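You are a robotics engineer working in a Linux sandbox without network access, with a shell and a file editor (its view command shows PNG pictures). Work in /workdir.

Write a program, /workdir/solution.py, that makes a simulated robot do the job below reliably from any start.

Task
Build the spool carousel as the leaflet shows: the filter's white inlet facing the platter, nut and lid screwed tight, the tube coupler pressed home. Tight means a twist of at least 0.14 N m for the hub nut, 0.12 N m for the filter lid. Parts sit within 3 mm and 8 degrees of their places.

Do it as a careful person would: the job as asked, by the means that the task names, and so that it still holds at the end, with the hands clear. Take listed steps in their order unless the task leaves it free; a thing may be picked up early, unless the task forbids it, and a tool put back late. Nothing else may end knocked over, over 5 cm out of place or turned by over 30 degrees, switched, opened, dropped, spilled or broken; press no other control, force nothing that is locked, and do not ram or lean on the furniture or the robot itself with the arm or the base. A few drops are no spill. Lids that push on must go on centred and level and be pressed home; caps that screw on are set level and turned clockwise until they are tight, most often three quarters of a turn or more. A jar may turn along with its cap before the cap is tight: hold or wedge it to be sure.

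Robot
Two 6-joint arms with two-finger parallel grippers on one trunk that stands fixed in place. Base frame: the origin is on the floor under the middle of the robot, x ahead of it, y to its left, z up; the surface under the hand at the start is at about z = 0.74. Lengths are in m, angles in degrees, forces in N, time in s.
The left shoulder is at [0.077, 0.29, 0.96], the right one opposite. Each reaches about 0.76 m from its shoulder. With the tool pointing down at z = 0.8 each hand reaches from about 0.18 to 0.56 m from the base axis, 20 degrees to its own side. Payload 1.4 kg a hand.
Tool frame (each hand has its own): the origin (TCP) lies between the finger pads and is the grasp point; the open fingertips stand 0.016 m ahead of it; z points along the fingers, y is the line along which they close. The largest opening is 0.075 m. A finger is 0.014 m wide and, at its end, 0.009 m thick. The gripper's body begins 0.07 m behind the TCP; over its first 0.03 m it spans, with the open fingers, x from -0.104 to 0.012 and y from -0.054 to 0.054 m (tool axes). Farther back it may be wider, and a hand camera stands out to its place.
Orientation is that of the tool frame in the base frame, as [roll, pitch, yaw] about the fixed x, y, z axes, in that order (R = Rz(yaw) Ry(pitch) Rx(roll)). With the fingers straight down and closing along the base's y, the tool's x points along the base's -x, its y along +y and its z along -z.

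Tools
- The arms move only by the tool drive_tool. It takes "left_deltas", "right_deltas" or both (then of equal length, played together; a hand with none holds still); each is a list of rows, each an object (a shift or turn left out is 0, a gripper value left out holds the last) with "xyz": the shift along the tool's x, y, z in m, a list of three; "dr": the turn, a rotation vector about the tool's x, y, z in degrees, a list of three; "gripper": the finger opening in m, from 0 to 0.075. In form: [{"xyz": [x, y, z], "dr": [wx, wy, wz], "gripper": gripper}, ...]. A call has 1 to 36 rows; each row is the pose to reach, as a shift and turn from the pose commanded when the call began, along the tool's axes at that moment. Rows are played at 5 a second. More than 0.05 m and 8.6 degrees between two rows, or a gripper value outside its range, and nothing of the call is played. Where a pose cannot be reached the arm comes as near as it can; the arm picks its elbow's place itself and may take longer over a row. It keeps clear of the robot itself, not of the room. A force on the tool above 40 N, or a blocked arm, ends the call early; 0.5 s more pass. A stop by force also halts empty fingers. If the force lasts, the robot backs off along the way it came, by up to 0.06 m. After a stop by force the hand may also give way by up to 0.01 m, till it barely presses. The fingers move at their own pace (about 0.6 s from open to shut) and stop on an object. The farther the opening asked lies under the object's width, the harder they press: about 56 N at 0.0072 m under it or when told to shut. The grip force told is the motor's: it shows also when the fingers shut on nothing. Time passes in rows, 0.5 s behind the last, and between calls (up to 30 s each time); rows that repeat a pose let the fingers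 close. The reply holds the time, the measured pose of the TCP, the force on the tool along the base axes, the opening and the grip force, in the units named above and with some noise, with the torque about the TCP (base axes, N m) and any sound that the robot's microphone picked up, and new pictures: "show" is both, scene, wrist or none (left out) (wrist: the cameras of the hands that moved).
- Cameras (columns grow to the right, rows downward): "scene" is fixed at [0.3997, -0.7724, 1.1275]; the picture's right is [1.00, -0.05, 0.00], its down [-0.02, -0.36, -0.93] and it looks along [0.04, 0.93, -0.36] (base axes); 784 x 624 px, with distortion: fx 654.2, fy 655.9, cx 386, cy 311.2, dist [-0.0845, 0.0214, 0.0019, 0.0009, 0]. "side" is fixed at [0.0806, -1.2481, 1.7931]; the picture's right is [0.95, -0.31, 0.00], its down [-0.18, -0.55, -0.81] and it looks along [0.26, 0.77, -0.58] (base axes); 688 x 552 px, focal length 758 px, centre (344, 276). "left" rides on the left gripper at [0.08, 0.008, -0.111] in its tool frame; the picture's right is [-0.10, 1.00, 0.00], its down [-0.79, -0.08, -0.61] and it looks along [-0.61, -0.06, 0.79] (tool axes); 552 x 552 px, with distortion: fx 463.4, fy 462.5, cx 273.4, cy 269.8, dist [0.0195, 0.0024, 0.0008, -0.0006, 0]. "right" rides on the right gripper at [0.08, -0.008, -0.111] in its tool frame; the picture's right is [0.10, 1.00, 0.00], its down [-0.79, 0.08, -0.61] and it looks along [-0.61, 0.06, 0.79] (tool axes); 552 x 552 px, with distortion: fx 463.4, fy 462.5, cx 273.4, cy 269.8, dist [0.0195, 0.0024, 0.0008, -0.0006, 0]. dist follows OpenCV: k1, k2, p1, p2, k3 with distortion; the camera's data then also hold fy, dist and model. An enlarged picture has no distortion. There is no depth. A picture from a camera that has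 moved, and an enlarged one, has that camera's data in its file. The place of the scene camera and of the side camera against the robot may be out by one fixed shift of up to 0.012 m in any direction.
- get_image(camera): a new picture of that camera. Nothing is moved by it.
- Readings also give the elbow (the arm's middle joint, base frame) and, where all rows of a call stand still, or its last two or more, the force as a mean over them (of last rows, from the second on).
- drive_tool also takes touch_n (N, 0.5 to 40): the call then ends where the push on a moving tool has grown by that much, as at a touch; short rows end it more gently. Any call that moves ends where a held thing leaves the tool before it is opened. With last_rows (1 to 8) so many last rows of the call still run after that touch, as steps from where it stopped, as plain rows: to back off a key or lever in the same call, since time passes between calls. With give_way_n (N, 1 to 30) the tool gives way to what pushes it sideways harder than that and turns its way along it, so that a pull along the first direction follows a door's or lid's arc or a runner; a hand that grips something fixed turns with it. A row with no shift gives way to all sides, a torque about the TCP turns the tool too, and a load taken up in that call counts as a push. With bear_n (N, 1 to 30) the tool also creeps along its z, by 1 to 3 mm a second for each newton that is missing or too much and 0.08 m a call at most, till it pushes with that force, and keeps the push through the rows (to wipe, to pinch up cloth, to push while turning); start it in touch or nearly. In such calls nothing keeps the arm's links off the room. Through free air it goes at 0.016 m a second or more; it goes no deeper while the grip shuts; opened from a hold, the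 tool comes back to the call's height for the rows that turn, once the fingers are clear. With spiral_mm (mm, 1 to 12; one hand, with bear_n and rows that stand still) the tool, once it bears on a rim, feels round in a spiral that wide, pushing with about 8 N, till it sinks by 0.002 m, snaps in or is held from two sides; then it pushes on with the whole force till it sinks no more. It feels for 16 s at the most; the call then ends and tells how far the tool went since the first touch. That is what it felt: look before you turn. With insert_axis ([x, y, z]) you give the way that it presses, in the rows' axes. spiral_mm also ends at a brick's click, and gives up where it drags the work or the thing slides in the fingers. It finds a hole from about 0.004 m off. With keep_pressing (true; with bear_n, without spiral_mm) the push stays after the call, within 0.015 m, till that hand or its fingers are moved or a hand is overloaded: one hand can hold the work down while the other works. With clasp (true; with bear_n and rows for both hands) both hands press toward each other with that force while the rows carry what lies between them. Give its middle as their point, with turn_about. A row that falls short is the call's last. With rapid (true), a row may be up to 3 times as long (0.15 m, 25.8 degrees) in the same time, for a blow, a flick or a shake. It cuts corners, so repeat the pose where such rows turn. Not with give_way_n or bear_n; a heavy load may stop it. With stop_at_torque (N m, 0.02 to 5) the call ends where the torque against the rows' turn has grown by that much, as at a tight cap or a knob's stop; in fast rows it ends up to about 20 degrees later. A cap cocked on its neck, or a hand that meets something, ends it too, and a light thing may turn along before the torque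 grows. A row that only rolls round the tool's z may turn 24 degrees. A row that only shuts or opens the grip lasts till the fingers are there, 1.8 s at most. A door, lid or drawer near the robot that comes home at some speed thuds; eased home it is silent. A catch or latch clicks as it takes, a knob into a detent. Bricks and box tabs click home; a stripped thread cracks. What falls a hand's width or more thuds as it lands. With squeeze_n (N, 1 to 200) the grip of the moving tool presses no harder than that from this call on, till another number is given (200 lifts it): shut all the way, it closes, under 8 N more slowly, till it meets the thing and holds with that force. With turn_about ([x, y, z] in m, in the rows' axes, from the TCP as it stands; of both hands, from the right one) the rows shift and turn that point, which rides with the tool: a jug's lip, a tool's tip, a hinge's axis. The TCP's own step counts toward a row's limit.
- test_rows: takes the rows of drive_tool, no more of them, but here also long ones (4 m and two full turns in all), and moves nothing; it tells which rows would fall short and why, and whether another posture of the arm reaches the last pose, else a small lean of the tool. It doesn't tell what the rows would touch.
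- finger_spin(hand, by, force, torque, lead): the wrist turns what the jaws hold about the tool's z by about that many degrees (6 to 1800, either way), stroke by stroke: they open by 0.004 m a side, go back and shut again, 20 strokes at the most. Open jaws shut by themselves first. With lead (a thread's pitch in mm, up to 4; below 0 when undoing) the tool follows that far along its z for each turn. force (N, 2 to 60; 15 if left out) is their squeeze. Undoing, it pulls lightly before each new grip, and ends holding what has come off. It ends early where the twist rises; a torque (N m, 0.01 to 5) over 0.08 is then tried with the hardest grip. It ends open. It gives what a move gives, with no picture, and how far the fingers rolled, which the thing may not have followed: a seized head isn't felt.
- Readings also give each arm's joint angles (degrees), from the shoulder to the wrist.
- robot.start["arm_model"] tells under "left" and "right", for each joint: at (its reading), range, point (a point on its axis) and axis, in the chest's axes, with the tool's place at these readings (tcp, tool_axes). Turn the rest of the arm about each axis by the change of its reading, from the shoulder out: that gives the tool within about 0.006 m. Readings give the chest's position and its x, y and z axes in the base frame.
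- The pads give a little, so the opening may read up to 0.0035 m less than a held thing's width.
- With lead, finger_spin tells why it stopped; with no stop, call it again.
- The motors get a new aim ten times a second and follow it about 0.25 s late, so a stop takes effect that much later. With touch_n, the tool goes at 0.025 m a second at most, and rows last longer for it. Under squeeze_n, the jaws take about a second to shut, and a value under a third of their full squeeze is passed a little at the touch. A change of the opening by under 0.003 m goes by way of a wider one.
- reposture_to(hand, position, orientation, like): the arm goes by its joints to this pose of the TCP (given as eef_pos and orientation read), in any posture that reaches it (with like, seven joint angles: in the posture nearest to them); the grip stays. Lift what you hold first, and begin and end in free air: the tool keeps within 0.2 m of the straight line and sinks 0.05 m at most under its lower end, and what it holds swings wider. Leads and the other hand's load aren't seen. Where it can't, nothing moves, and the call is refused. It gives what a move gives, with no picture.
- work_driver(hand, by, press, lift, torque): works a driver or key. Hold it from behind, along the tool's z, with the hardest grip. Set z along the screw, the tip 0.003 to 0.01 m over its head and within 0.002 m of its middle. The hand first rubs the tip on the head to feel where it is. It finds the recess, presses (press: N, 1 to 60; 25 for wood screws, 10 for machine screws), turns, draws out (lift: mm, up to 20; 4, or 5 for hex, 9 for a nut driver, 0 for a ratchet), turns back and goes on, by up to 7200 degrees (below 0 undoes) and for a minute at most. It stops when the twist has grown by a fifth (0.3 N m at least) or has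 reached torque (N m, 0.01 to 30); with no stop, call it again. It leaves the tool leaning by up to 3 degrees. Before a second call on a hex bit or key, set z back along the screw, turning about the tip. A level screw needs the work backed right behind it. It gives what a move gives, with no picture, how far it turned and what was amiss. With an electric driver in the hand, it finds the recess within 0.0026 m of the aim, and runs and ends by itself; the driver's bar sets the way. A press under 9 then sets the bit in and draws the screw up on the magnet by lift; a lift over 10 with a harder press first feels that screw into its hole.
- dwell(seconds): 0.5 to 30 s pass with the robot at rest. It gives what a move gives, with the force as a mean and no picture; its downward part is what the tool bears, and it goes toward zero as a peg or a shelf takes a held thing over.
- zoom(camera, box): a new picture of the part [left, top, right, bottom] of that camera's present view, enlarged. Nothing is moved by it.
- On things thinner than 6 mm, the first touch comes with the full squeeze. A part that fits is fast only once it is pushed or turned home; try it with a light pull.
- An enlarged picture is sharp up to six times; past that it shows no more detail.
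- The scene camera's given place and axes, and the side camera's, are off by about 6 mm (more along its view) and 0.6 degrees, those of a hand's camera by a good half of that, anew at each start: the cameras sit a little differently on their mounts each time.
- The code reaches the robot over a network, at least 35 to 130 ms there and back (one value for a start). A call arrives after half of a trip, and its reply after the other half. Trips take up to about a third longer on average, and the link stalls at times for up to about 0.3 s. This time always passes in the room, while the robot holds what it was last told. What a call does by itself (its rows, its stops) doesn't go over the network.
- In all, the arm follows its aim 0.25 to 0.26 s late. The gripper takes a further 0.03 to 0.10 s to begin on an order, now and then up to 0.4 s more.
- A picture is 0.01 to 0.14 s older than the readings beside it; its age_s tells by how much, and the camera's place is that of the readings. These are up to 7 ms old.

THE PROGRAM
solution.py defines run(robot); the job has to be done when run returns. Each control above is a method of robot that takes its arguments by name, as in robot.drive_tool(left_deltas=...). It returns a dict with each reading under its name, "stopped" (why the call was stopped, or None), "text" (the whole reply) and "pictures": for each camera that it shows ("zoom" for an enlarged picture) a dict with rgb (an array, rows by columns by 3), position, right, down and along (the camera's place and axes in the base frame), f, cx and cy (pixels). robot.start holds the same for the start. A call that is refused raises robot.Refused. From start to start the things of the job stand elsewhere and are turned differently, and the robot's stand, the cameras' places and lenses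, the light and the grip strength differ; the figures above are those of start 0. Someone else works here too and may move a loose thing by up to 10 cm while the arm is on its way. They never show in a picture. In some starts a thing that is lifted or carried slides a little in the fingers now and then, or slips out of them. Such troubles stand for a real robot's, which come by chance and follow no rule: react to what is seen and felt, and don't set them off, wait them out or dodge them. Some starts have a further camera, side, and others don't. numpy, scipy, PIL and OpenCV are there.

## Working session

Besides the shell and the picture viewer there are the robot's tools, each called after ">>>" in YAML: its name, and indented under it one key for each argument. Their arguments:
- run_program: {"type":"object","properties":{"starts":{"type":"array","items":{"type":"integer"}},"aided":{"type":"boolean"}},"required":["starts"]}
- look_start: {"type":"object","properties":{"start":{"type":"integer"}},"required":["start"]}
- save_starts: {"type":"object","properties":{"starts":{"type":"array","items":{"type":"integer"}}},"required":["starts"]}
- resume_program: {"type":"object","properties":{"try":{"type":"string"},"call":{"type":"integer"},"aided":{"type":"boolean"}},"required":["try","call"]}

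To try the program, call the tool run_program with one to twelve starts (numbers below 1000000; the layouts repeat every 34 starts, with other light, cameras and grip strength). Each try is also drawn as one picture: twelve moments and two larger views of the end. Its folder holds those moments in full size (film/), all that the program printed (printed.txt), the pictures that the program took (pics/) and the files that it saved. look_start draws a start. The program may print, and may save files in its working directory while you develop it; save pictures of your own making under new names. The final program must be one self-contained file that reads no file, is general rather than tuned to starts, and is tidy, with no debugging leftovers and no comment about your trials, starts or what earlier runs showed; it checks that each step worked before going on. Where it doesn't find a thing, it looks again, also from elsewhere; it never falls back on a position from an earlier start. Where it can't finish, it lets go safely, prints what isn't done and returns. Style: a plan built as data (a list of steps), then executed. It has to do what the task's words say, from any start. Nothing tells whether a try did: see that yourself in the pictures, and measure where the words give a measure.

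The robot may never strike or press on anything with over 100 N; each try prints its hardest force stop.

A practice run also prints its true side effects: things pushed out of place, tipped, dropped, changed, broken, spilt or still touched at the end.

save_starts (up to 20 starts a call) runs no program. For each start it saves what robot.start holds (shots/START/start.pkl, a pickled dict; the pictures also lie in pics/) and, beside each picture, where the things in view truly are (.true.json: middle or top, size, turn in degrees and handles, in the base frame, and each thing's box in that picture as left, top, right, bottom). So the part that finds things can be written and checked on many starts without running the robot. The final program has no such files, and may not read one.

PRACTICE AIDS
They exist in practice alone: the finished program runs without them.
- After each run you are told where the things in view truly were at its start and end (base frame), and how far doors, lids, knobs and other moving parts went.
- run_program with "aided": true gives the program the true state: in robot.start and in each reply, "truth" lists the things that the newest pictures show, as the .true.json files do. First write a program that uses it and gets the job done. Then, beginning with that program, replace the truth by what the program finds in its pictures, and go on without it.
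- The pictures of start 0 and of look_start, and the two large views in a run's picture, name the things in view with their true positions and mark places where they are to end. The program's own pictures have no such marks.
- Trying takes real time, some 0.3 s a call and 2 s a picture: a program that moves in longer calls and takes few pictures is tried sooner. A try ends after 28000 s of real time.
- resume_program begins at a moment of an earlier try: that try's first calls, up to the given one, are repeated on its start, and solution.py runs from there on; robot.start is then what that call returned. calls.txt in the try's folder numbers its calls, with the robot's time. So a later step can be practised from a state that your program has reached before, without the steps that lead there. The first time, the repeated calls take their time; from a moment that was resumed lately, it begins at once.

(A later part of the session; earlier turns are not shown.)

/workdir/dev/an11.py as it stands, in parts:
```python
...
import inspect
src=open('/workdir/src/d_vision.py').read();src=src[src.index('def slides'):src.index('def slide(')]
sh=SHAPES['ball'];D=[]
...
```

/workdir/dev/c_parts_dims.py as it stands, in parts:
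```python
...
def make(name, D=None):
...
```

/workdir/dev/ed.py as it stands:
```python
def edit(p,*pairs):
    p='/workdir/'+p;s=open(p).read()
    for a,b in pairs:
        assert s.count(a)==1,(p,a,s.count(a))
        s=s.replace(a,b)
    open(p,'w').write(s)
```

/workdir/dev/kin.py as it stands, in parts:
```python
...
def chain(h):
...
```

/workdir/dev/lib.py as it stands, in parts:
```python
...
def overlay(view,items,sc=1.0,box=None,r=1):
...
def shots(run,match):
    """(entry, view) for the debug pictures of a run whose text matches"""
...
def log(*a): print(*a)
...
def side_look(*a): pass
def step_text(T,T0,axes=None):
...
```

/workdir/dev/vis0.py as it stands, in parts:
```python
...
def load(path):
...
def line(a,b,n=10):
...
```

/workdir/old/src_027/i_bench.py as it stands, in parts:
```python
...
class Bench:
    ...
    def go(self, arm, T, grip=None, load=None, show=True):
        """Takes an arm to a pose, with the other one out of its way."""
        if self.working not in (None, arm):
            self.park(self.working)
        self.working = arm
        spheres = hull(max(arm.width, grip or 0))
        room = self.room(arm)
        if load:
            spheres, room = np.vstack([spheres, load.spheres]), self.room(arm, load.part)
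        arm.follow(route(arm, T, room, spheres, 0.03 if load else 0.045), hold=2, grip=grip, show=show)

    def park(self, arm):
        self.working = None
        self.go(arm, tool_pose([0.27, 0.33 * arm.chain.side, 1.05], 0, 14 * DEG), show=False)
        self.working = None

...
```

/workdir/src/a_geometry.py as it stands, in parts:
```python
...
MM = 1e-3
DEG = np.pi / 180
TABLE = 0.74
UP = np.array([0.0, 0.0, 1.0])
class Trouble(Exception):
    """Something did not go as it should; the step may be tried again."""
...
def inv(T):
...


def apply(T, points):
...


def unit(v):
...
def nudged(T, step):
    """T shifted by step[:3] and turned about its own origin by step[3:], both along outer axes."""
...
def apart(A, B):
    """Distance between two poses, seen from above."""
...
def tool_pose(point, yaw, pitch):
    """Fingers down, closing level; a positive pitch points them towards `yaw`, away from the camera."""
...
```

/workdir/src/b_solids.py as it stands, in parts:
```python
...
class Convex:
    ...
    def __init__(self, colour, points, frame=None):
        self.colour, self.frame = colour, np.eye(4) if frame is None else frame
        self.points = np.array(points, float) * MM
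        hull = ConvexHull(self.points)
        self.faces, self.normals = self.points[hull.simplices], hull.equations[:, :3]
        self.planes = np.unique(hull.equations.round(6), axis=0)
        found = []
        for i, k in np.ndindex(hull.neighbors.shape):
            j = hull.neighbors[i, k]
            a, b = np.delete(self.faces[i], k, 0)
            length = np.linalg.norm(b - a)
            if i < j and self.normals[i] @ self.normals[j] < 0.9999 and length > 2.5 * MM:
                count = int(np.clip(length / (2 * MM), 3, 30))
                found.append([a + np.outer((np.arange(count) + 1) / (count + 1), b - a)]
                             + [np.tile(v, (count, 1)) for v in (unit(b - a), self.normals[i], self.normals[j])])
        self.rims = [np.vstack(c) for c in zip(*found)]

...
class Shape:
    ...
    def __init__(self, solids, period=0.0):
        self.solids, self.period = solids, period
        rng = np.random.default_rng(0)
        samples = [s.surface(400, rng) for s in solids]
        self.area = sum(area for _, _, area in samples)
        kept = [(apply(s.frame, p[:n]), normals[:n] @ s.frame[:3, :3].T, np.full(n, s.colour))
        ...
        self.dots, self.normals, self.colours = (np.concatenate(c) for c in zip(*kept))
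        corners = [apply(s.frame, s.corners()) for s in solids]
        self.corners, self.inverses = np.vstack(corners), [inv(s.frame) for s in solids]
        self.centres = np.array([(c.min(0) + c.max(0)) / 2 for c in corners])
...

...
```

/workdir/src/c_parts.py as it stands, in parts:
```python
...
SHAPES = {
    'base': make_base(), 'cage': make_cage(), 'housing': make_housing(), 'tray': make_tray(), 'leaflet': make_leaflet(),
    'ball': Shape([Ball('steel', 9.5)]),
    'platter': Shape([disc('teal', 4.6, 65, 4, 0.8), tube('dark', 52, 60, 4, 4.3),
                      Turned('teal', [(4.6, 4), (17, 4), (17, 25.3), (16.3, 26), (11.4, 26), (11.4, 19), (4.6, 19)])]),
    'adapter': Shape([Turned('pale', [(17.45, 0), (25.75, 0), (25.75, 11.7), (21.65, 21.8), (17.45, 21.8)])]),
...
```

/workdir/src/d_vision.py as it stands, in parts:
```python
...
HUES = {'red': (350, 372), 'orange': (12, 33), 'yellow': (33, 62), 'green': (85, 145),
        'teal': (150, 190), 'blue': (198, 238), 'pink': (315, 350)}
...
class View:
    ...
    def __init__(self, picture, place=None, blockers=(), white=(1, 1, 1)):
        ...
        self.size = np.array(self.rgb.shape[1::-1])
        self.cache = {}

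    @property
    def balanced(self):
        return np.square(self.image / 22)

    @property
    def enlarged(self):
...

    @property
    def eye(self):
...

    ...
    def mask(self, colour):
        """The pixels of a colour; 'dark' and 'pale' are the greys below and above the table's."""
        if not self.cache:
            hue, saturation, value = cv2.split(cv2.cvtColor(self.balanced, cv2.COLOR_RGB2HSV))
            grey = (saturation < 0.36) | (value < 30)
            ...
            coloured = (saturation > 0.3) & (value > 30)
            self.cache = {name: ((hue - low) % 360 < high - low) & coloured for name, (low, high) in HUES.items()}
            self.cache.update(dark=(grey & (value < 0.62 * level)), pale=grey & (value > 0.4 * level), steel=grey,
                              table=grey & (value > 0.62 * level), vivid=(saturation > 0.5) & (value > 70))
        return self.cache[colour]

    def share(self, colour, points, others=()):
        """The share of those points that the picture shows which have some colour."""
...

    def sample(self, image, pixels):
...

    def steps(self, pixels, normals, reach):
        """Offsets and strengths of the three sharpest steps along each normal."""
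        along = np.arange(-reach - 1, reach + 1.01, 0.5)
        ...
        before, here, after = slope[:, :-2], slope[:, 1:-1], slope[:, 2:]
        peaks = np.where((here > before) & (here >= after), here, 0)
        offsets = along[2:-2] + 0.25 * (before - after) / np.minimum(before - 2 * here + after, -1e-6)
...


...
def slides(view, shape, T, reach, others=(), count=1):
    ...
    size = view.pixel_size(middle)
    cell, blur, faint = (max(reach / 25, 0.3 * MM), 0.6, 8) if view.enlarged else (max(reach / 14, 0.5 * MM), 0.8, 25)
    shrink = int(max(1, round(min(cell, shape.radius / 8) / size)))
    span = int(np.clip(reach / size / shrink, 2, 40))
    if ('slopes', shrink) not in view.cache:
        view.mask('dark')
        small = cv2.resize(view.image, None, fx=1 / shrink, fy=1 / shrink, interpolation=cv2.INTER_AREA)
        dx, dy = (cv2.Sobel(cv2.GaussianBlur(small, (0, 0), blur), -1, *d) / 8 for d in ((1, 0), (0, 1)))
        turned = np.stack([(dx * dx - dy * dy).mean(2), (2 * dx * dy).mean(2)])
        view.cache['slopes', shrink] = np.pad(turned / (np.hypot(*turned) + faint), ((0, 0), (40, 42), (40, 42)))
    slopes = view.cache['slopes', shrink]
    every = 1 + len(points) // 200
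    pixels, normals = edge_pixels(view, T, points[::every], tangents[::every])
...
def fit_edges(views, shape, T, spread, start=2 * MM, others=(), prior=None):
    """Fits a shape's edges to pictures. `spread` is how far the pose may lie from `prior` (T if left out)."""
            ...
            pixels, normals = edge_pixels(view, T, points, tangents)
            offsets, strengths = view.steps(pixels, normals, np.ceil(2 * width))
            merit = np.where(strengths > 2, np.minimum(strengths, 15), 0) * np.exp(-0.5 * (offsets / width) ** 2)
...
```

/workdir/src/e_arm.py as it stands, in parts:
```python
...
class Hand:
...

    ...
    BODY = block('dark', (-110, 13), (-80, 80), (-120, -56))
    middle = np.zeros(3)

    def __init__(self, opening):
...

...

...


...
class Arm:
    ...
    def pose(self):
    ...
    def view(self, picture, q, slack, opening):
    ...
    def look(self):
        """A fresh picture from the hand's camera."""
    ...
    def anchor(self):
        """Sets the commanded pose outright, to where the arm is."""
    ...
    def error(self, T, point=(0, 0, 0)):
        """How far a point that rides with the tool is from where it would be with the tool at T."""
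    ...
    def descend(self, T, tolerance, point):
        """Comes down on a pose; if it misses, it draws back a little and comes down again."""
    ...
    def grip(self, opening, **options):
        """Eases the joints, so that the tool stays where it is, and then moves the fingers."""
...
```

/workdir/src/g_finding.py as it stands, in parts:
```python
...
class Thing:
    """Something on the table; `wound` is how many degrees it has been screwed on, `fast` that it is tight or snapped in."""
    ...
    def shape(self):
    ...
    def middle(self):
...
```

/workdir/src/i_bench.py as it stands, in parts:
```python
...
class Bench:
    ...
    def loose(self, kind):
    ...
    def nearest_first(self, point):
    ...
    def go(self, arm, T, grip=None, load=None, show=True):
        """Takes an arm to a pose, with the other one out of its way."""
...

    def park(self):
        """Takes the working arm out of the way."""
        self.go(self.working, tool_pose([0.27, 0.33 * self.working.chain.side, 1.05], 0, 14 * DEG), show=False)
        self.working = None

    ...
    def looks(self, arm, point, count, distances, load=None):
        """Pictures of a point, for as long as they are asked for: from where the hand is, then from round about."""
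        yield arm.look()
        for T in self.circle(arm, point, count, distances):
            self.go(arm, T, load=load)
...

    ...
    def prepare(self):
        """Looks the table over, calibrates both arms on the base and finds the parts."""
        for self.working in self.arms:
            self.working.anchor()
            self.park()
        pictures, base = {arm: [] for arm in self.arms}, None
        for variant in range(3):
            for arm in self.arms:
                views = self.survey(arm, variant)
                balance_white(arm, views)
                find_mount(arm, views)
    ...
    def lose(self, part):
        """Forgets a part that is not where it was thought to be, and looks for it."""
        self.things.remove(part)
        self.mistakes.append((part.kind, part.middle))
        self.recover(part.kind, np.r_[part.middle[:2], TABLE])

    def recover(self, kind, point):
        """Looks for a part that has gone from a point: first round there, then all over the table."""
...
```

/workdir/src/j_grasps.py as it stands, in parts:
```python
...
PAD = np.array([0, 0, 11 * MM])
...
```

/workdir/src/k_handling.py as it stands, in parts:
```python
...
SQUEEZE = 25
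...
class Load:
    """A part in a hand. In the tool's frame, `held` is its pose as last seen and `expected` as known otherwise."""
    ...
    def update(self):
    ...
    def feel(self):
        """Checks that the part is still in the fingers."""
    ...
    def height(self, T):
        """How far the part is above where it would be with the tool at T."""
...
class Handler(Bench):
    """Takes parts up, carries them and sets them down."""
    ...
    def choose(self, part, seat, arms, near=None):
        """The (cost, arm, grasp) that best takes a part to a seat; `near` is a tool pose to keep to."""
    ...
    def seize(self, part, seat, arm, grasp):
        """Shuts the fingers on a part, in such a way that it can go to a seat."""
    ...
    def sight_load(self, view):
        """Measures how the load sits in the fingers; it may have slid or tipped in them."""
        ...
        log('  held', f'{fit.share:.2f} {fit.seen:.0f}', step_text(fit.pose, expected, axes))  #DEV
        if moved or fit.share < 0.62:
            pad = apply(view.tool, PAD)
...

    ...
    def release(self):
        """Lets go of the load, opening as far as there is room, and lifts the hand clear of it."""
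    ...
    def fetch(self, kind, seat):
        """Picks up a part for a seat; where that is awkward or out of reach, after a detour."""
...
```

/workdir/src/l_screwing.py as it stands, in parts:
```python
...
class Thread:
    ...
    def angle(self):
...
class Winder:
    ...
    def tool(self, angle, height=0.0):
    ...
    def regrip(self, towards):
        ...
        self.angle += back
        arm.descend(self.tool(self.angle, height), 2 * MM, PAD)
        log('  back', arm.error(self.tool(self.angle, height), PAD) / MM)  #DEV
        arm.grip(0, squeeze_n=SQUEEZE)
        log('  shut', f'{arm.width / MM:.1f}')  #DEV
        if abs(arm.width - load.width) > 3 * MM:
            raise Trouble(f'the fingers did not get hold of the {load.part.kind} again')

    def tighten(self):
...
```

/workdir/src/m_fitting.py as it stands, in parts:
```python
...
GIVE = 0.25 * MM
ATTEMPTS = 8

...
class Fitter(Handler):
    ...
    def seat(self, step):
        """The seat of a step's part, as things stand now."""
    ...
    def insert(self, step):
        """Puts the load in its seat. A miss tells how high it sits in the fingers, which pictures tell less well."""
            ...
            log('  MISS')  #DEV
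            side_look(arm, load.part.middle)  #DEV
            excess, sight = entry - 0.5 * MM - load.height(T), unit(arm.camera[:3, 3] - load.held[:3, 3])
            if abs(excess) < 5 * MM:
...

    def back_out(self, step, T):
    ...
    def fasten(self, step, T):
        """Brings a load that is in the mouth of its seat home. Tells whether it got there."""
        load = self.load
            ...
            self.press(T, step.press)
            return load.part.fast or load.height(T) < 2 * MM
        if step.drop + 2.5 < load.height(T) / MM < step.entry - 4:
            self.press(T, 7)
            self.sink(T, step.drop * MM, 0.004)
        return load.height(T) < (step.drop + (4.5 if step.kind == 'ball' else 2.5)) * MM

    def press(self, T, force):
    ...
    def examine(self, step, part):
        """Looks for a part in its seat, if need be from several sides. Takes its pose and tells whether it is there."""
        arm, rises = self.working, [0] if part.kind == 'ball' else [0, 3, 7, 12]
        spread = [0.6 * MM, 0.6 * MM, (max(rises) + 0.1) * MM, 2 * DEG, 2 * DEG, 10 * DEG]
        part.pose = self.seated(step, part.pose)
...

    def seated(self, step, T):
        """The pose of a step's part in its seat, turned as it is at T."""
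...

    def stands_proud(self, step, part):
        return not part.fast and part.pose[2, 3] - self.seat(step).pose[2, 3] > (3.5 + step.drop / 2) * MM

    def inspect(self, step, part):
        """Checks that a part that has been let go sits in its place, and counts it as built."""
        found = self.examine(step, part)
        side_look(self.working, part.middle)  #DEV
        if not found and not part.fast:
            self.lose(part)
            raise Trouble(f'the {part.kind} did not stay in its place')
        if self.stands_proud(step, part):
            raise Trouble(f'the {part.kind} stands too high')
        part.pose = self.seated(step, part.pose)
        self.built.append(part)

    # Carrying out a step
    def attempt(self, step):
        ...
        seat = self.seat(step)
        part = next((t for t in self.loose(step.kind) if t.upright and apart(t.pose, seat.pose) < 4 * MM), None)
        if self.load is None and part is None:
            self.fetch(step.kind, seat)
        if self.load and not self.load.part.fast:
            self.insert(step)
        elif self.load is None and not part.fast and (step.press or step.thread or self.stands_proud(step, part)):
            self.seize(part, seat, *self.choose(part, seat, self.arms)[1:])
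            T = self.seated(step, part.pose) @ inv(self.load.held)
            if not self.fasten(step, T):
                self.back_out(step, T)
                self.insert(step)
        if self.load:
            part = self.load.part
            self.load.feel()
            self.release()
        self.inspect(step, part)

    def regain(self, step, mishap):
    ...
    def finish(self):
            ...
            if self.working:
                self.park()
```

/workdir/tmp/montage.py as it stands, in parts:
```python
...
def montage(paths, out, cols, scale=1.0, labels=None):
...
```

```bash
cd /workdir/dev; cat > _e.py <<'E'
from ed import edit
edit('src/i_bench.py',('''                self.park()
            arm.anchor()''','''                self.park(self.working)
            arm.anchor()'''),('''    def park(self):
        """Takes the working arm out of the way."""
        self.go(self.working, tool_pose([0.27, 0.33 * self.working.chain.side, 1.05], 0, 14 * DEG), show=False)
''','''    def park(self, arm):
        self.go(arm, tool_pose([0.27, 0.33 * arm.chain.side, 1.05], 0, 14 * DEG), show=False)
'''),('''        for self.working in self.arms:
            self.working.anchor()
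            self.park()
''','''        for arm in self.arms:
            self.park(arm)
'''),('''        yield arm.look()
        for T in self.circle''','''        if arm is self.working:
            yield arm.look()
        for T in self.circle'''),
('''        """Forgets a part that is not where it was thought to be, and looks for it."""
        self.things.remove(part)
        self.mistakes.append((part.kind, part.middle))
        self.recover(part.kind, np.r_[part.middle[:2], TABLE])
''','''        """Forgets a part that is not where it was thought to be, and looks for it, unless it cannot have come off."""
        if part.wound < 200 and not part.fast:
            self.things.remove(part)
            self.mistakes.append((part.kind, part.middle))
            self.recover(part.kind, np.r_[part.middle[:2], TABLE])
'''))
edit('src/m_fitting.py',("self.park()","self.park(self.working)"),
('''            return load.part.fast or load.height(T) < 2 * MM
''','''            return load.part.fast or load.height(T) < max(step.entry - 7, 2) * MM
'''),
('''        """Brings a load that is in the mouth of its seat home. Tells whether it got there."""''','''        """Brings a load that is in the mouth of its seat home. Tells whether it is far enough in to be let go."""'''),
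('''        return load.height(T) < (step.drop + (4.5 if step.kind == 'ball' else 2.5)) * MM
''','''        return load.height(T) < max(step.entry - 7, step.drop + (4.5 if step.kind == 'ball' else 2.5)) * MM
'''),
('''        arm, rises = self.working, [0] if part.kind == 'ball' else [0, 3, 7, 12]
        spread''','''        arm = self.working if apart(self.working.pose, part.pose) < 0.08 else self.nearest_first(part.middle)[0]
        rises = [0] if part.kind == 'ball' else [0, 3, 7, 12]
        spread'''),
('''        """Checks that a part that has been let go sits in its place, and counts it as built."""
        found = self.examine(step, part)
        side_look(self.working, part.middle)  #DEV
        if not found and not part.fast:
            self.lose(part)
            raise Trouble(f'the {part.kind} did not stay in its place')
        if self.stands_proud(step, part):
            raise Trouble(f'the {part.kind} stands too high')
        part.pose = self.seated(step, part.pose)
        self.built.append(part)
''','''        """Checks that a part that has been let go is in its seat. Tells whether it is all the way down."""
        if not self.examine(step, part) and not part.fast:
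            self.lose(part)
            raise Trouble(f'the {part.kind} did not stay in its place')
        return part.fast or part.pose[2, 3] - self.seat(step).pose[2, 3] < (3.5 + step.drop / 2) * MM

    def refasten(self, step, part):
        """Takes hold of a part that is in its seat but not home, and brings it there."""
        self.seize(part, self.seat(step), *self.choose(part, self.seat(step), self.arms)[1:])
        T = self.seated(step, part.pose) @ inv(self.load.held)
        if not self.fasten(step, T):
            self.back_out(step, T)
            self.insert(step)
'''),
('''    def stands_proud(self, step, part):
        return not part.fast and part.pose[2, 3] - self.seat(step).pose[2, 3] > (3.5 + step.drop / 2) * MM

''',''),
('''        part = next((t for t in self.loose(step.kind) if t.upright and apart(t.pose, seat.pose) < 4 * MM), None)
        if self.load is None and part is None:
            self.fetch(step.kind, seat)
        if self.load and not self.load.part.fast:
            self.insert(step)
        elif self.load is None and not part.fast and (step.press or step.thread or self.stands_proud(step, part)):
            self.seize(part, seat, *self.choose(part, seat, self.arms)[1:])
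            T = self.seated(step, part.pose) @ inv(self.load.held)
            if not self.fasten(step, T):
                self.back_out(step, T)
                self.insert(step)
        if self.load:
            part = self.load.part
            self.load.feel()
            self.release()
        self.inspect(step, part)
''','''        part = next((t for t in self.loose(step.kind) if t.wound > 0 or t.upright and apart(t.pose, seat.pose) < 4 * MM), None)
        if self.load is None and part is None:
            self.fetch(step.kind, seat)
        if self.load and not self.load.part.fast:
            self.insert(step)
        elif self.load is None and not part.fast and (not self.inspect(step, part) or step.press or step.thread):
            self.refasten(step, part)
        if self.load:
            part = self.load.part
            self.load.feel()
            self.release()
        if not self.inspect(step, part):
            raise Trouble(f'the {part.kind} stands too high')
        part.pose = self.seated(step, part.pose)
        self.built.append(part)
'''),("ATTEMPTS = 8","ATTEMPTS = 12"),("            side_look(arm, load.part.middle)  #DEV\n",""))
edit('src/l_screwing.py',('''        arm.descend(self.tool(self.angle, height), 2 * MM, PAD)
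        log('  back', arm.error(self.tool(self.angle, height), PAD) / MM)  #DEV
        arm.grip(0, squeeze_n=SQUEEZE)
        log('  shut', f'{arm.width / MM:.1f}')  #DEV
        if abs(arm.width - load.width) > 3 * MM:
            raise Trouble(f'the fingers did not get hold of the {load.part.kind} again')
''','''        T = self.tool(self.angle, height)
        arm.descend(T, 2 * MM, PAD)
        log('  back', arm.error(T, PAD) / MM)  #DEV
        if abs(arm.error(T, PAD)[2]) < 4 * MM:
            arm.grip(0, squeeze_n=SQUEEZE)
        log('  shut', f'{arm.width / MM:.1f}')  #DEV
        if abs(arm.width - load.width) > 3 * MM:
            raise Trouble(f'the fingers did not get hold of the {load.part.kind} again')
'''))
edit('src/k_handling.py',("if moved or fit.share < 0.62:","if moved or fit.share < 0.8:"))
edit('src/b_solids.py',("count = int(np.clip(length / (2 * MM), 3, 30))","count = int(min(2.4 * np.sqrt(length / MM), 30))"),
('''        corners = [apply(s.frame, s.corners()) for s in solids]
''','''        self.colour = solids[0].colour if len({s.colour for s in solids}) == 1 else None
        corners = [apply(s.frame, s.corners()) for s in solids]
'''))
edit('src/e_arm.py',("    middle = np.zeros(3)\n","    middle, colour = np.zeros(3), 'dark'\n"))
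edit('src/d_vision.py',('''    def share(self, colour''','''    def around(self, colour):
        """Where the edges of a thing that is all of one colour may lie: 1 at and beside that hue, else 0."""
        if colour not in HUES or not self.enlarged:
            return np.ones(self.size[::-1], np.float32)
        return cv2.dilate(self.mask(colour).astype(np.float32), np.ones((7, 7), np.uint8))

    def share(self, colour'''),
('''    def steps(self, pixels, normals, reach):
        """Offsets and strengths of the three sharpest steps along each normal."""''','''    def steps(self, pixels, normals, reach, colour):
        """Offsets and strengths of the three sharpest steps along each normal that a thing of some colour may make."""'''),
("peaks = np.where((here > before) & (here >= after), here, 0)","peaks = np.where((here > before) & (here >= after), here, 0) * self.sample(self.around(colour), line[:, 2:-2])"),
("view.steps(pixels, normals, np.ceil(2 * width))","view.steps(pixels, normals, np.ceil(2 * width), shape.colour)"),
('''    if ('slopes', shrink) not in view.cache:
        view.mask('dark')
        small = cv2.resize(view.image, None, fx=1 / shrink, fy=1 / shrink, interpolation=cv2.INTER_AREA)
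        dx, dy = (cv2.Sobel(cv2.GaussianBlur(small, (0, 0), blur), -1, *d) / 8 for d in ((1, 0), (0, 1)))
        turned = np.stack([(dx * dx - dy * dy).mean(2), (2 * dx * dy).mean(2)])
        view.cache['slopes', shrink] = np.pad(turned / (np.hypot(*turned) + faint), ((0, 0), (40, 42), (40, 42)))
    slopes = view.cache['slopes', shrink]
''','''    slopes = view.slopes(shrink, shape.colour if view.enlarged else None)
'''),
("    cell, blur, faint = (max(reach / 25, 0.3 * MM), 0.6, 8) if view.enlarged else (max(reach / 14, 0.5 * MM), 0.8, 25)\n",
 "    cell = max(reach / 25, 0.3 * MM) if view.enlarged else max(reach / 14, 0.5 * MM)\n"),
('''    def steps(self''','''    def slopes(self, shrink, colour):
        """The direction of the edge at each pixel of the shrunken picture, as a vector with twice its angle."""
        if (shrink, colour) not in self.fields:
            blur, faint = (0.6, 8) if self.enlarged else (0.8, 25)
            small, allowed = (cv2.resize(image, None, fx=1 / shrink, fy=1 / shrink, interpolation=cv2.INTER_AREA)
                              for image in (self.image, self.around(colour)))
            dx, dy = (cv2.Sobel(cv2.GaussianBlur(small, (0, 0), blur), -1, *d) / 8 for d in ((1, 0), (0, 1)))
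            turned = np.stack([(dx * dx - dy * dy).mean(2), (2 * dx * dy).mean(2)])
            self.fields[shrink, colour] = np.pad(allowed * turned / (np.hypot(*turned) + faint), ((0, 0), (40, 42), (40, 42)))
        return self.fields[shrink, colour]

    def steps(self'''),("        self.cache = {}\n","        self.masks, self.fields = {}, {}\n"),
("        if not self.cache:\n","        if not self.masks:\n"),("self.cache = {name:","self.masks = {name:"),("self.cache.update(","self.masks.update("),("return self.cache[colour]","return self.masks[colour]"))
E
python3 _e.py; cat > an30.py <<'E'
from lib import *
import lib
run,pat=sys.argv[1:3];I=[]
for e,v in shots(run,pat):
    sh=SHAPES[e['kind']];c=sh.colour;out=[]
    for col in (None,c):
        sh.colour=col;f=fit_edges([v],sh,e['T'],[1*MM]*3+[1*DEG]*3,1*MM,e['others']);out.append('%.2f %s'%(f.share,step_text(f.pose,e['T'])))
    print(e['n'],e['text'],*out)
E
python3 an30.py 027_start8 '^(held )?(washer|nut|felt|cage)' | awk 'NR%2==0' | head -40
```

```text
51 cage 0.82 0.99 0.82 (0.0 0.0 -0.1 | 0.1 0.0 0.0) 0.82 (0.0 0.0 -0.1 | 0.1 0.0 0.0)
60 held cage 0.78 0.78 (-0.0 0.0 0.1 | -0.1 -0.0 0.0) 0.78 (-0.0 0.0 0.1 | -0.1 -0.0 0.0)
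77 cage 0.79 0.99 0.79 (0.0 -0.0 -0.0 | 0.0 -0.1 0.0) 0.79 (0.0 -0.0 -0.0 | 0.0 -0.1 0.0)
97 cage 0.79 0.99 0.79 (-0.0 -0.0 0.1 | -0.1 0.1 -0.0) 0.79 (-0.0 -0.0 0.1 | -0.1 0.1 -0.0)
119 cage 0.78 0.99 0.79 (-0.0 -0.0 0.2 | -0.2 0.0 -0.0) 0.79 (-0.0 -0.0 0.2 | -0.2 0.0 -0.0)
139 cage 0.74 0.98 0.76 (0.0 0.0 0.1 | 0.2 0.0 0.0) 0.76 (0.0 0.0 0.1 | 0.2 0.0 0.0)
275 cage 0.81 0.99 0.81 (-0.0 0.0 0.1 | -0.0 0.1 -0.0) 0.82 (-0.0 0.0 0.1 | -0.0 0.1 -0.0)
320 cage 0.83 0.95 0.82 (0.0 0.0 -0.2 | 0.0 -0.2 -0.0) 0.82 (0.0 0.0 -0.2 | 0.0 -0.2 -0.0)
399 washer 0.94 0.98 0.92 (-0.1 -0.1 -0.8 | 1.2 -1.5 0.0) 0.92 (-0.1 -0.1 -0.8 | 1.2 -1.5 0.0)
410 held washer 0.85 0.83 (0.0 -0.1 -0.2 | -0.2 -0.1 -0.0) 0.80 (0.0 -0.1 -0.3 | -0.2 -0.1 -0.0)
417 held washer 0.87 0.87 (0.0 0.0 0.0 | 0.2 -1.1 0.0) 0.85 (0.0 0.0 0.0 | 0.2 -1.0 0.0)
424 held washer 0.82 0.83 (-0.0 0.0 0.1 | 0.3 -0.4 -0.0) 0.83 (-0.0 0.0 0.1 | 0.3 -0.3 0.0)
433 washer 0.90 0.96 0.90 (-0.0 0.0 0.1 | 0.0 0.3 0.0) 0.90 (-0.0 0.0 0.1 | 0.0 0.3 0.0)
439 nut 0.50 0.99 0.58 (-0.6 -0.4 0.4 | -0.1 -0.7 0.6) 0.52 (-0.3 -0.2 0.2 | 0.0 -0.3 0.5)
452 held nut 0.81 0.80 (0.1 0.3 -0.1 | 0.1 -0.1 0.1) 0.80 (0.1 0.3 -0.1 | 0.1 -0.1 0.1)
462 nut 0.44 0.93 0.49 (0.3 0.4 -0.7 | 0.8 -1.5 -0.1) 0.43 (0.3 0.3 -0.6 | 0.7 -1.3 -0.0)
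474 held nut 0.81 0.87 (-0.1 -0.0 0.1 | -0.1 0.1 0.0) 0.88 (-0.1 0.0 0.1 | -0.0 0.0 0.0)
685 felt 0.38 0.99 0.88 (-1.4 -0.6 2.2 | -0.9 0.4 0.0) 0.85 (-1.4 -0.6 2.2 | -0.9 0.4 0.0)
685 felt 0.56 0.98 0.55 (-0.2 -0.1 0.2 | 0.1 -0.4 -0.0) 0.55 (-0.2 -0.1 0.1 | 0.1 -0.3 0.0)
688 felt 0.48 0.99 0.76 (-2.4 -0.7 2.8 | -0.0 -0.5 0.0) 0.76 (-2.4 -0.7 2.8 | -0.0 -0.5 0.0)
697 held felt 0.98 0.96 (0.0 -0.0 -0.0 | -0.1 0.0 0.0) 0.96 (0.0 0.0 -0.0 | 0.0 -0.0 0.0)
708 felt 0.72 0.87 0.58 (-0.2 -0.3 0.4 | 0.4 0.4 0.0) 0.61 (-0.1 -0.1 0.3 | 0.4 0.2 0.0)
717 felt 0.53 0.77 0.51 (-0.4 -0.1 0.7 | -0.2 0.2 0.0) 0.35 (-0.1 0.0 0.2 | -0.1 -0.2 0.0)
```

```bash
cd /workdir/dev; for d in ../runs/023_start* ../runs/027_start*; do sed -n '/STEP felt/,/STEP lid/p' $d/log.txt | grep -E 'measure felt|TROUBLE' | tail -1 | sed "s|^|$(basename $d) |"; done; cat > an31.py <<'E'
from lib import *
import lib,types
lib.log=lambda *a:print('   ',*a)
I=[]
for e,v in shots('027_start13','^held post'):
    if e['n']==492: H0=inv(v.tool)@nudged(e['T'],np.zeros(6))
    if e['n'] not in(492,495,499,513,522,526,534,543,593): continue
    h=Handler.__new__(Handler);part=Thing('post',e['T']);H=inv(v.tool)@e['T']
    h.things=[part]+[Thing(next(k for k,s in SHAPES.items() if s is a),b) for a,b in e['others']]
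    h.load=Load(types.SimpleNamespace(pose=v.tool),part,H,H,0);print(e['n']);h.sight_load(v)
    I.append(overlay(v,[(part.shape,part.pose,e['others'])]))
montage([cv2.resize(i,(552,552)) for i in I],'/workdir/tmp/m.png',3,.7)
E
python3 an31.py
```

```text
023_start0 [661]   measure felt 0.82 0.88 37 (0.1 -1.3 0.7 | -1.4 -0.6 -4.7)
023_start2 [541] TROUBLE the felt is out of reach
023_start3 [534]   measure felt 0.87 0.95 15 (0.8 -1.4 -0.5 | 0.2 0.4 -3.7)
023_start4 [520]   measure felt 0.90 0.87 41 (0.4 -0.5 0.3 | -2.0 -0.3 0.3)
023_start5 [511]   measure felt 0.94 0.96 31 (0.4 0.2 -0.2 | 0.1 0.1 -1.0)
023_start6 [503]   measure felt 0.90 0.81 20 (1.1 -0.7 0.8 | -0.8 -0.8 0.2)
023_start7 [546] TROUBLE the base was not where it had been
027_start10 [529]   measure felt 0.87 0.88 30 (-0.8 -0.4 3.8 | 2.0 0.8 -2.6)
027_start11 [558]   measure felt 0.85 0.91 34 (0.2 0.7 1.6 | 1.3 -1.9 -0.3)
027_start12 [532]   measure felt 0.90 0.87 30 (-0.1 -0.7 3.0 | -0.8 -2.4 -1.2)
027_start13 [661]   measure felt 0.93 0.86 29 (-0.1 -0.9 1.5 | -0.0 -0.1 -0.0)
027_start7 [509]   measure felt 0.84 0.88 32 (-0.7 -0.1 2.1 | -1.8 1.7 0.8)
027_start8 [722]   measure felt 0.33 0.92 39 (-0.0 -0.1 7.8 | 0.0 -0.4 -0.1)
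027_start9 [501]   measure felt 0.93 0.87 29 (-0.7 -0.2 3.6 | 1.1 -2.0 -0.2)
492
      held 0.64 45 (0.0 -0.5 -0.0 | 0.1 0.0 0.2)
      slid 1.00 40 (3.0 -0.3 1.9 | 0.4 5.8 -0.5)
495
      held 0.54 57 (0.3 -0.1 -0.2 | -0.0 0.2 -1.0)
      slid 0.65 65 (5.2 -0.1 -0.2 | 0.2 -9.9 -0.8)
499
      held 0.80 40 (0.2 0.1 -0.3 | 0.1 0.0 1.4)
      slid 0.85 55 (2.0 -0.0 -1.9 | -0.1 -3.4 0.2)
513
      held 0.85 53 (0.2 -0.0 -0.1 | -0.1 -0.3 -0.0)
522
      held 0.82 50 (0.1 0.0 -0.1 | 0.0 -0.3 -0.1)
526
      held 0.75 47 (0.1 0.0 0.3 | 0.0 -0.1 0.0)
      slid 0.96 55 (-0.1 -0.1 -8.4 | 0.0 -0.1 -0.0)
534
      held 0.46 50 (-0.7 0.1 -0.3 | 0.3 0.1 -0.3)
      slid 0.81 55 (-0.1 -0.2 -7.0 | 0.0 1.8 -2.5)
543
      held 0.59 39 (0.0 0.0 -0.0 | -0.0 0.0 0.0)
      slid 0.79 43 (-1.2 0.3 -7.2 | 0.2 1.0 2.5)
593
      held 0.70 50 (0.3 -0.0 -0.0 | -0.0 -0.6 -0.0)
      slid 0.84 45 (0.3 0.0 -10.5 | -0.0 -0.7 -0.1)
```

View /workdir/tmp/m.png

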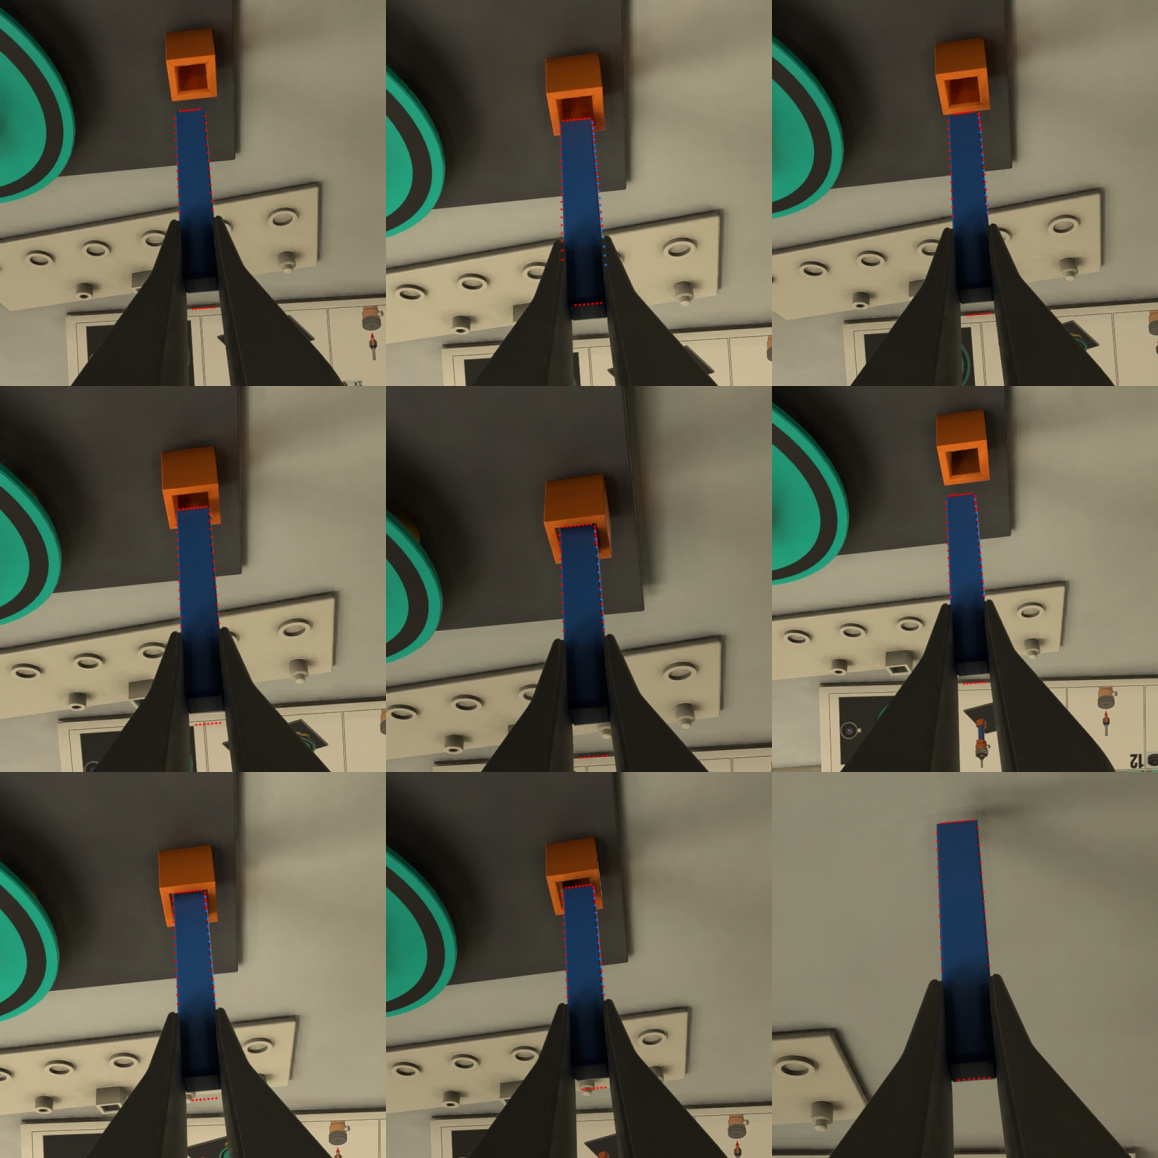

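```bash
cd /workdir/dev; python3 - <<'E'
from lib import *
k=0
for e,v in shots('027_start13','^held post'):
    print({k:x for k,x in v.source[0].items() if k!='rgb'},v.size);break
E
cat > _e.py <<'E'
from ed import edit
edit('src/d_vision.py',('''    @property
    def enlarged(self):
        return self.focus[0] > 1.2 * self.size[0]

''',''),("        self.masks, self.fields = {}, {}\n","        self.enlarged, self.masks, self.fields = not self.lens.any(), {}, {}\n"))
E
python3 _e.py; python3 an31.py
```

```text
{'position': array([0.26, 0.19, 0.94]), 'right': array([0.25, 0.97, 0.04]), 'down': array([ 0.51, -0.17,  0.84]), 'along': array([ 0.82, -0.19, -0.54]), 'f': 641.0, 'cx': 270.8, 'cy': 371.9, 'age_s': 0.045} [552 552]
492
      held 0.65 54 (3.6 -0.1 1.0 | 0.3 2.6 2.4)
      slid 0.84 43 (4.9 -0.4 -0.0 | 0.2 2.4 -0.1)
495
      held 0.54 57 (0.3 -0.1 -0.2 | -0.0 0.2 -1.0)
      slid 0.65 65 (5.2 -0.1 -0.2 | 0.2 -9.9 -0.8)
499
      held 0.80 40 (0.2 0.1 -0.3 | 0.1 0.0 1.4)
      slid 0.85 55 (2.0 -0.0 -1.9 | -0.1 -3.4 0.2)
513
      held 0.85 53 (0.2 -0.0 -0.1 | -0.1 -0.3 -0.0)
522
      held 0.82 50 (0.1 0.0 -0.1 | 0.0 -0.3 -0.1)
526
      held 0.69 49 (0.1 -0.0 0.0 | 0.0 -0.5 -0.0)
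      slid 0.85 55 (0.2 -0.1 -8.6 | -0.0 -0.6 0.0)
534
      held 0.46 50 (-0.7 0.1 -0.3 | 0.3 0.1 -0.3)
      slid 0.81 55 (-0.1 -0.2 -7.0 | 0.0 1.8 -2.5)
543
      held 0.59 39 (0.0 0.0 -0.0 | -0.0 0.0 0.0)
      slid 0.79 43 (-1.2 0.3 -7.2 | 0.2 1.0 2.5)
593
      held 0.70 50 (0.3 -0.0 -0.0 | -0.0 -0.6 -0.0)
      slid 0.84 45 (0.3 0.0 -10.5 | -0.0 -0.7 -0.1)
```

View /workdir/tmp/m.png

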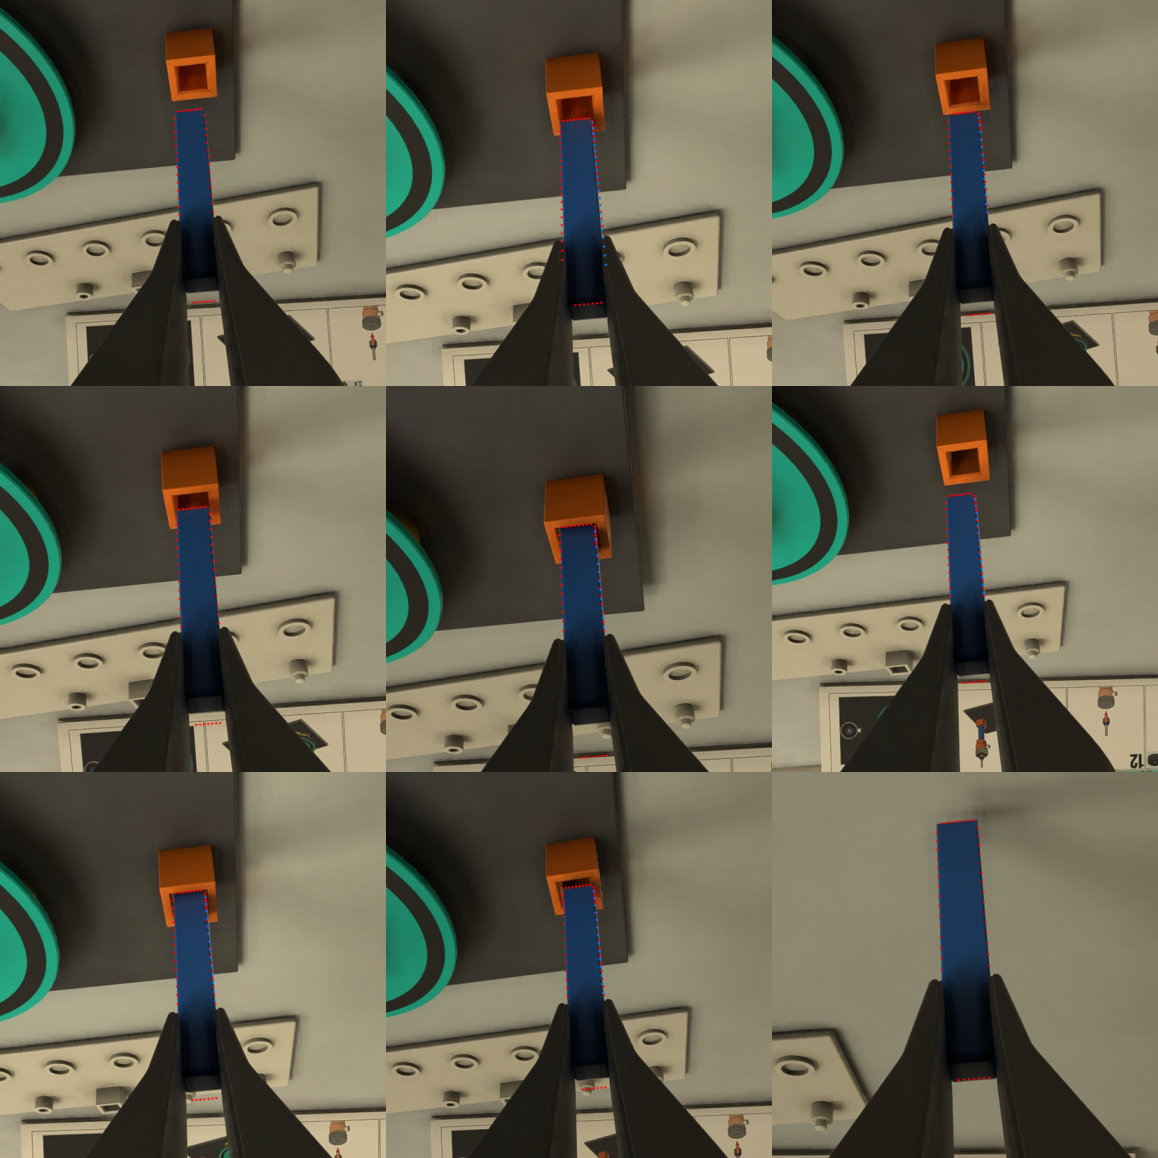

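```bash
cd /workdir/dev; cat > _e.py <<'E'
from ed import edit
edit('src/d_vision.py',('''    def around(self, colour):
        """Where the edges of a thing that is all of one colour may lie: 1 at and beside that hue, else 0."""
        if colour not in HUES or not self.enlarged:
            return np.ones(self.size[::-1], np.float32)
        return cv2.dilate(self.mask(colour).astype(np.float32), np.ones((7, 7), np.uint8))
''','''    def allowed(self, palette):
        """1 where a thing of some colours may have an edge, 0 beside a vivid colour with none of these near."""
        if palette not in self.fields:
            own, vivid = (cv2.dilate(np.any([self.mask(colour) for colour in colours], 0).astype(np.float32), np.ones((7, 7)))
                          for colours in (palette, ['vivid']))
            self.fields[palette] = np.maximum(own, 1 - vivid * self.enlarged)
        return self.fields[palette]
'''),("def slopes(self, shrink, colour)","def slopes(self, shrink, palette)"),("if (shrink, colour) not in","if (shrink, palette) not in"),("(self.image, self.around(colour))","(self.image, self.allowed(palette))"),
("self.fields[shrink, colour] = ","self.fields[shrink, palette] = "),("return self.fields[shrink, colour]","return self.fields[shrink, palette]"),
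("normals, reach, colour):","normals, reach, palette):"),("that a thing of some colour may","that a thing of some colours may"),("self.around(colour), line","self.allowed(palette), line"),
("np.ceil(2 * width), shape.colour)","np.ceil(2 * width), shape.palette)"),("shape.colour if view.enlarged else None","shape.palette if view.enlarged else ('steel',)"))
edit('src/b_solids.py',("self.colour = solids[0].colour if len({s.colour for s in solids}) == 1 else None","self.palette = frozenset(s.colour for s in solids)"))
edit('src/e_arm.py',("middle, colour = np.zeros(3), 'dark'","middle, palette = np.zeros(3), ('dark',)"))
E
python3 _e.py; cat > an31.py <<'E'
from lib import *
import lib,types
lib.log=lambda *a:print('   ',*a)
I=[];H=None
for e,v in shots('027_start13','^held post'):
    if e['n']==492:
        across=unit(v.tool[:3,1]*[1,1,0]);axes=np.kron(np.eye(2),np.c_[np.cross(across,UP),across,UP])
        H=inv(v.tool)@nudged(e['T'],-axes@np.r_[np.array([-.2,.3,-.8])*MM,np.array([-.3,3.1,.2])*DEG])
    if e['n'] not in(492,495,499,513,522,526,534,543,593): continue
    h=Handler.__new__(Handler);part=Thing('post',e['T'])
    h.things=[part]+[Thing(next(k for k,s in SHAPES.items() if s is a),b) for a,b in e['others']]
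    h.load=Load(types.SimpleNamespace(pose=v.tool),part,H,H,0);print(e['n']);h.sight_load(v)
    I.append(overlay(v,[(part.shape,part.pose,e['others'])]))
montage([cv2.resize(i,(552,552)) for i in I],'/workdir/tmp/m.png',3,.7)
E
python3 an31.py
```

```text
492
      held 0.70 43 (3.2 -0.0 1.4 | -0.4 2.5 -0.2)
      slid 1.00 45 (7.2 -0.2 -3.3 | -0.3 0.6 -0.0)
495
      held 0.70 56 (2.5 -0.1 1.4 | -0.3 0.8 0.8)
      slid 0.88 51 (1.9 -0.1 1.2 | 0.2 7.3 1.1)
499
      held 0.54 43 (1.0 0.2 0.6 | -0.2 3.2 -0.9)
      slid 1.00 45 (6.3 -0.1 -3.1 | -0.3 1.6 1.2)
513
      held 0.58 45 (1.0 0.1 -0.3 | -0.3 1.7 1.4)
      slid 0.84 55 (4.6 -0.3 -0.6 | -0.2 4.6 2.1)
522
      held 0.57 57 (0.4 0.3 -0.0 | -0.3 1.5 0.7)
      slid 0.78 62 (7.5 0.3 5.6 | -0.3 -10.3 1.0)
526
      held 0.73 45 (3.0 -0.1 1.5 | -0.4 -0.4 1.3)
      slid 0.77 56 (5.9 -0.4 -1.6 | -0.5 -0.2 3.1)
534
      held 0.66 55 (0.5 -0.1 -0.0 | -0.4 1.2 0.7)
      slid 0.76 56 (2.5 -0.1 2.2 | -0.4 -1.7 0.8)
543
      held 0.67 45 (2.6 0.1 1.3 | -0.3 -0.1 -0.8)
      slid 0.80 56 (5.2 0.2 -1.6 | -0.1 0.1 2.6)
593
      held 0.67 47 (2.2 0.2 0.8 | -0.3 -1.4 -0.1)
      slid 1.00 45 (5.4 -0.1 -3.4 | 0.1 2.7 0.3)
```

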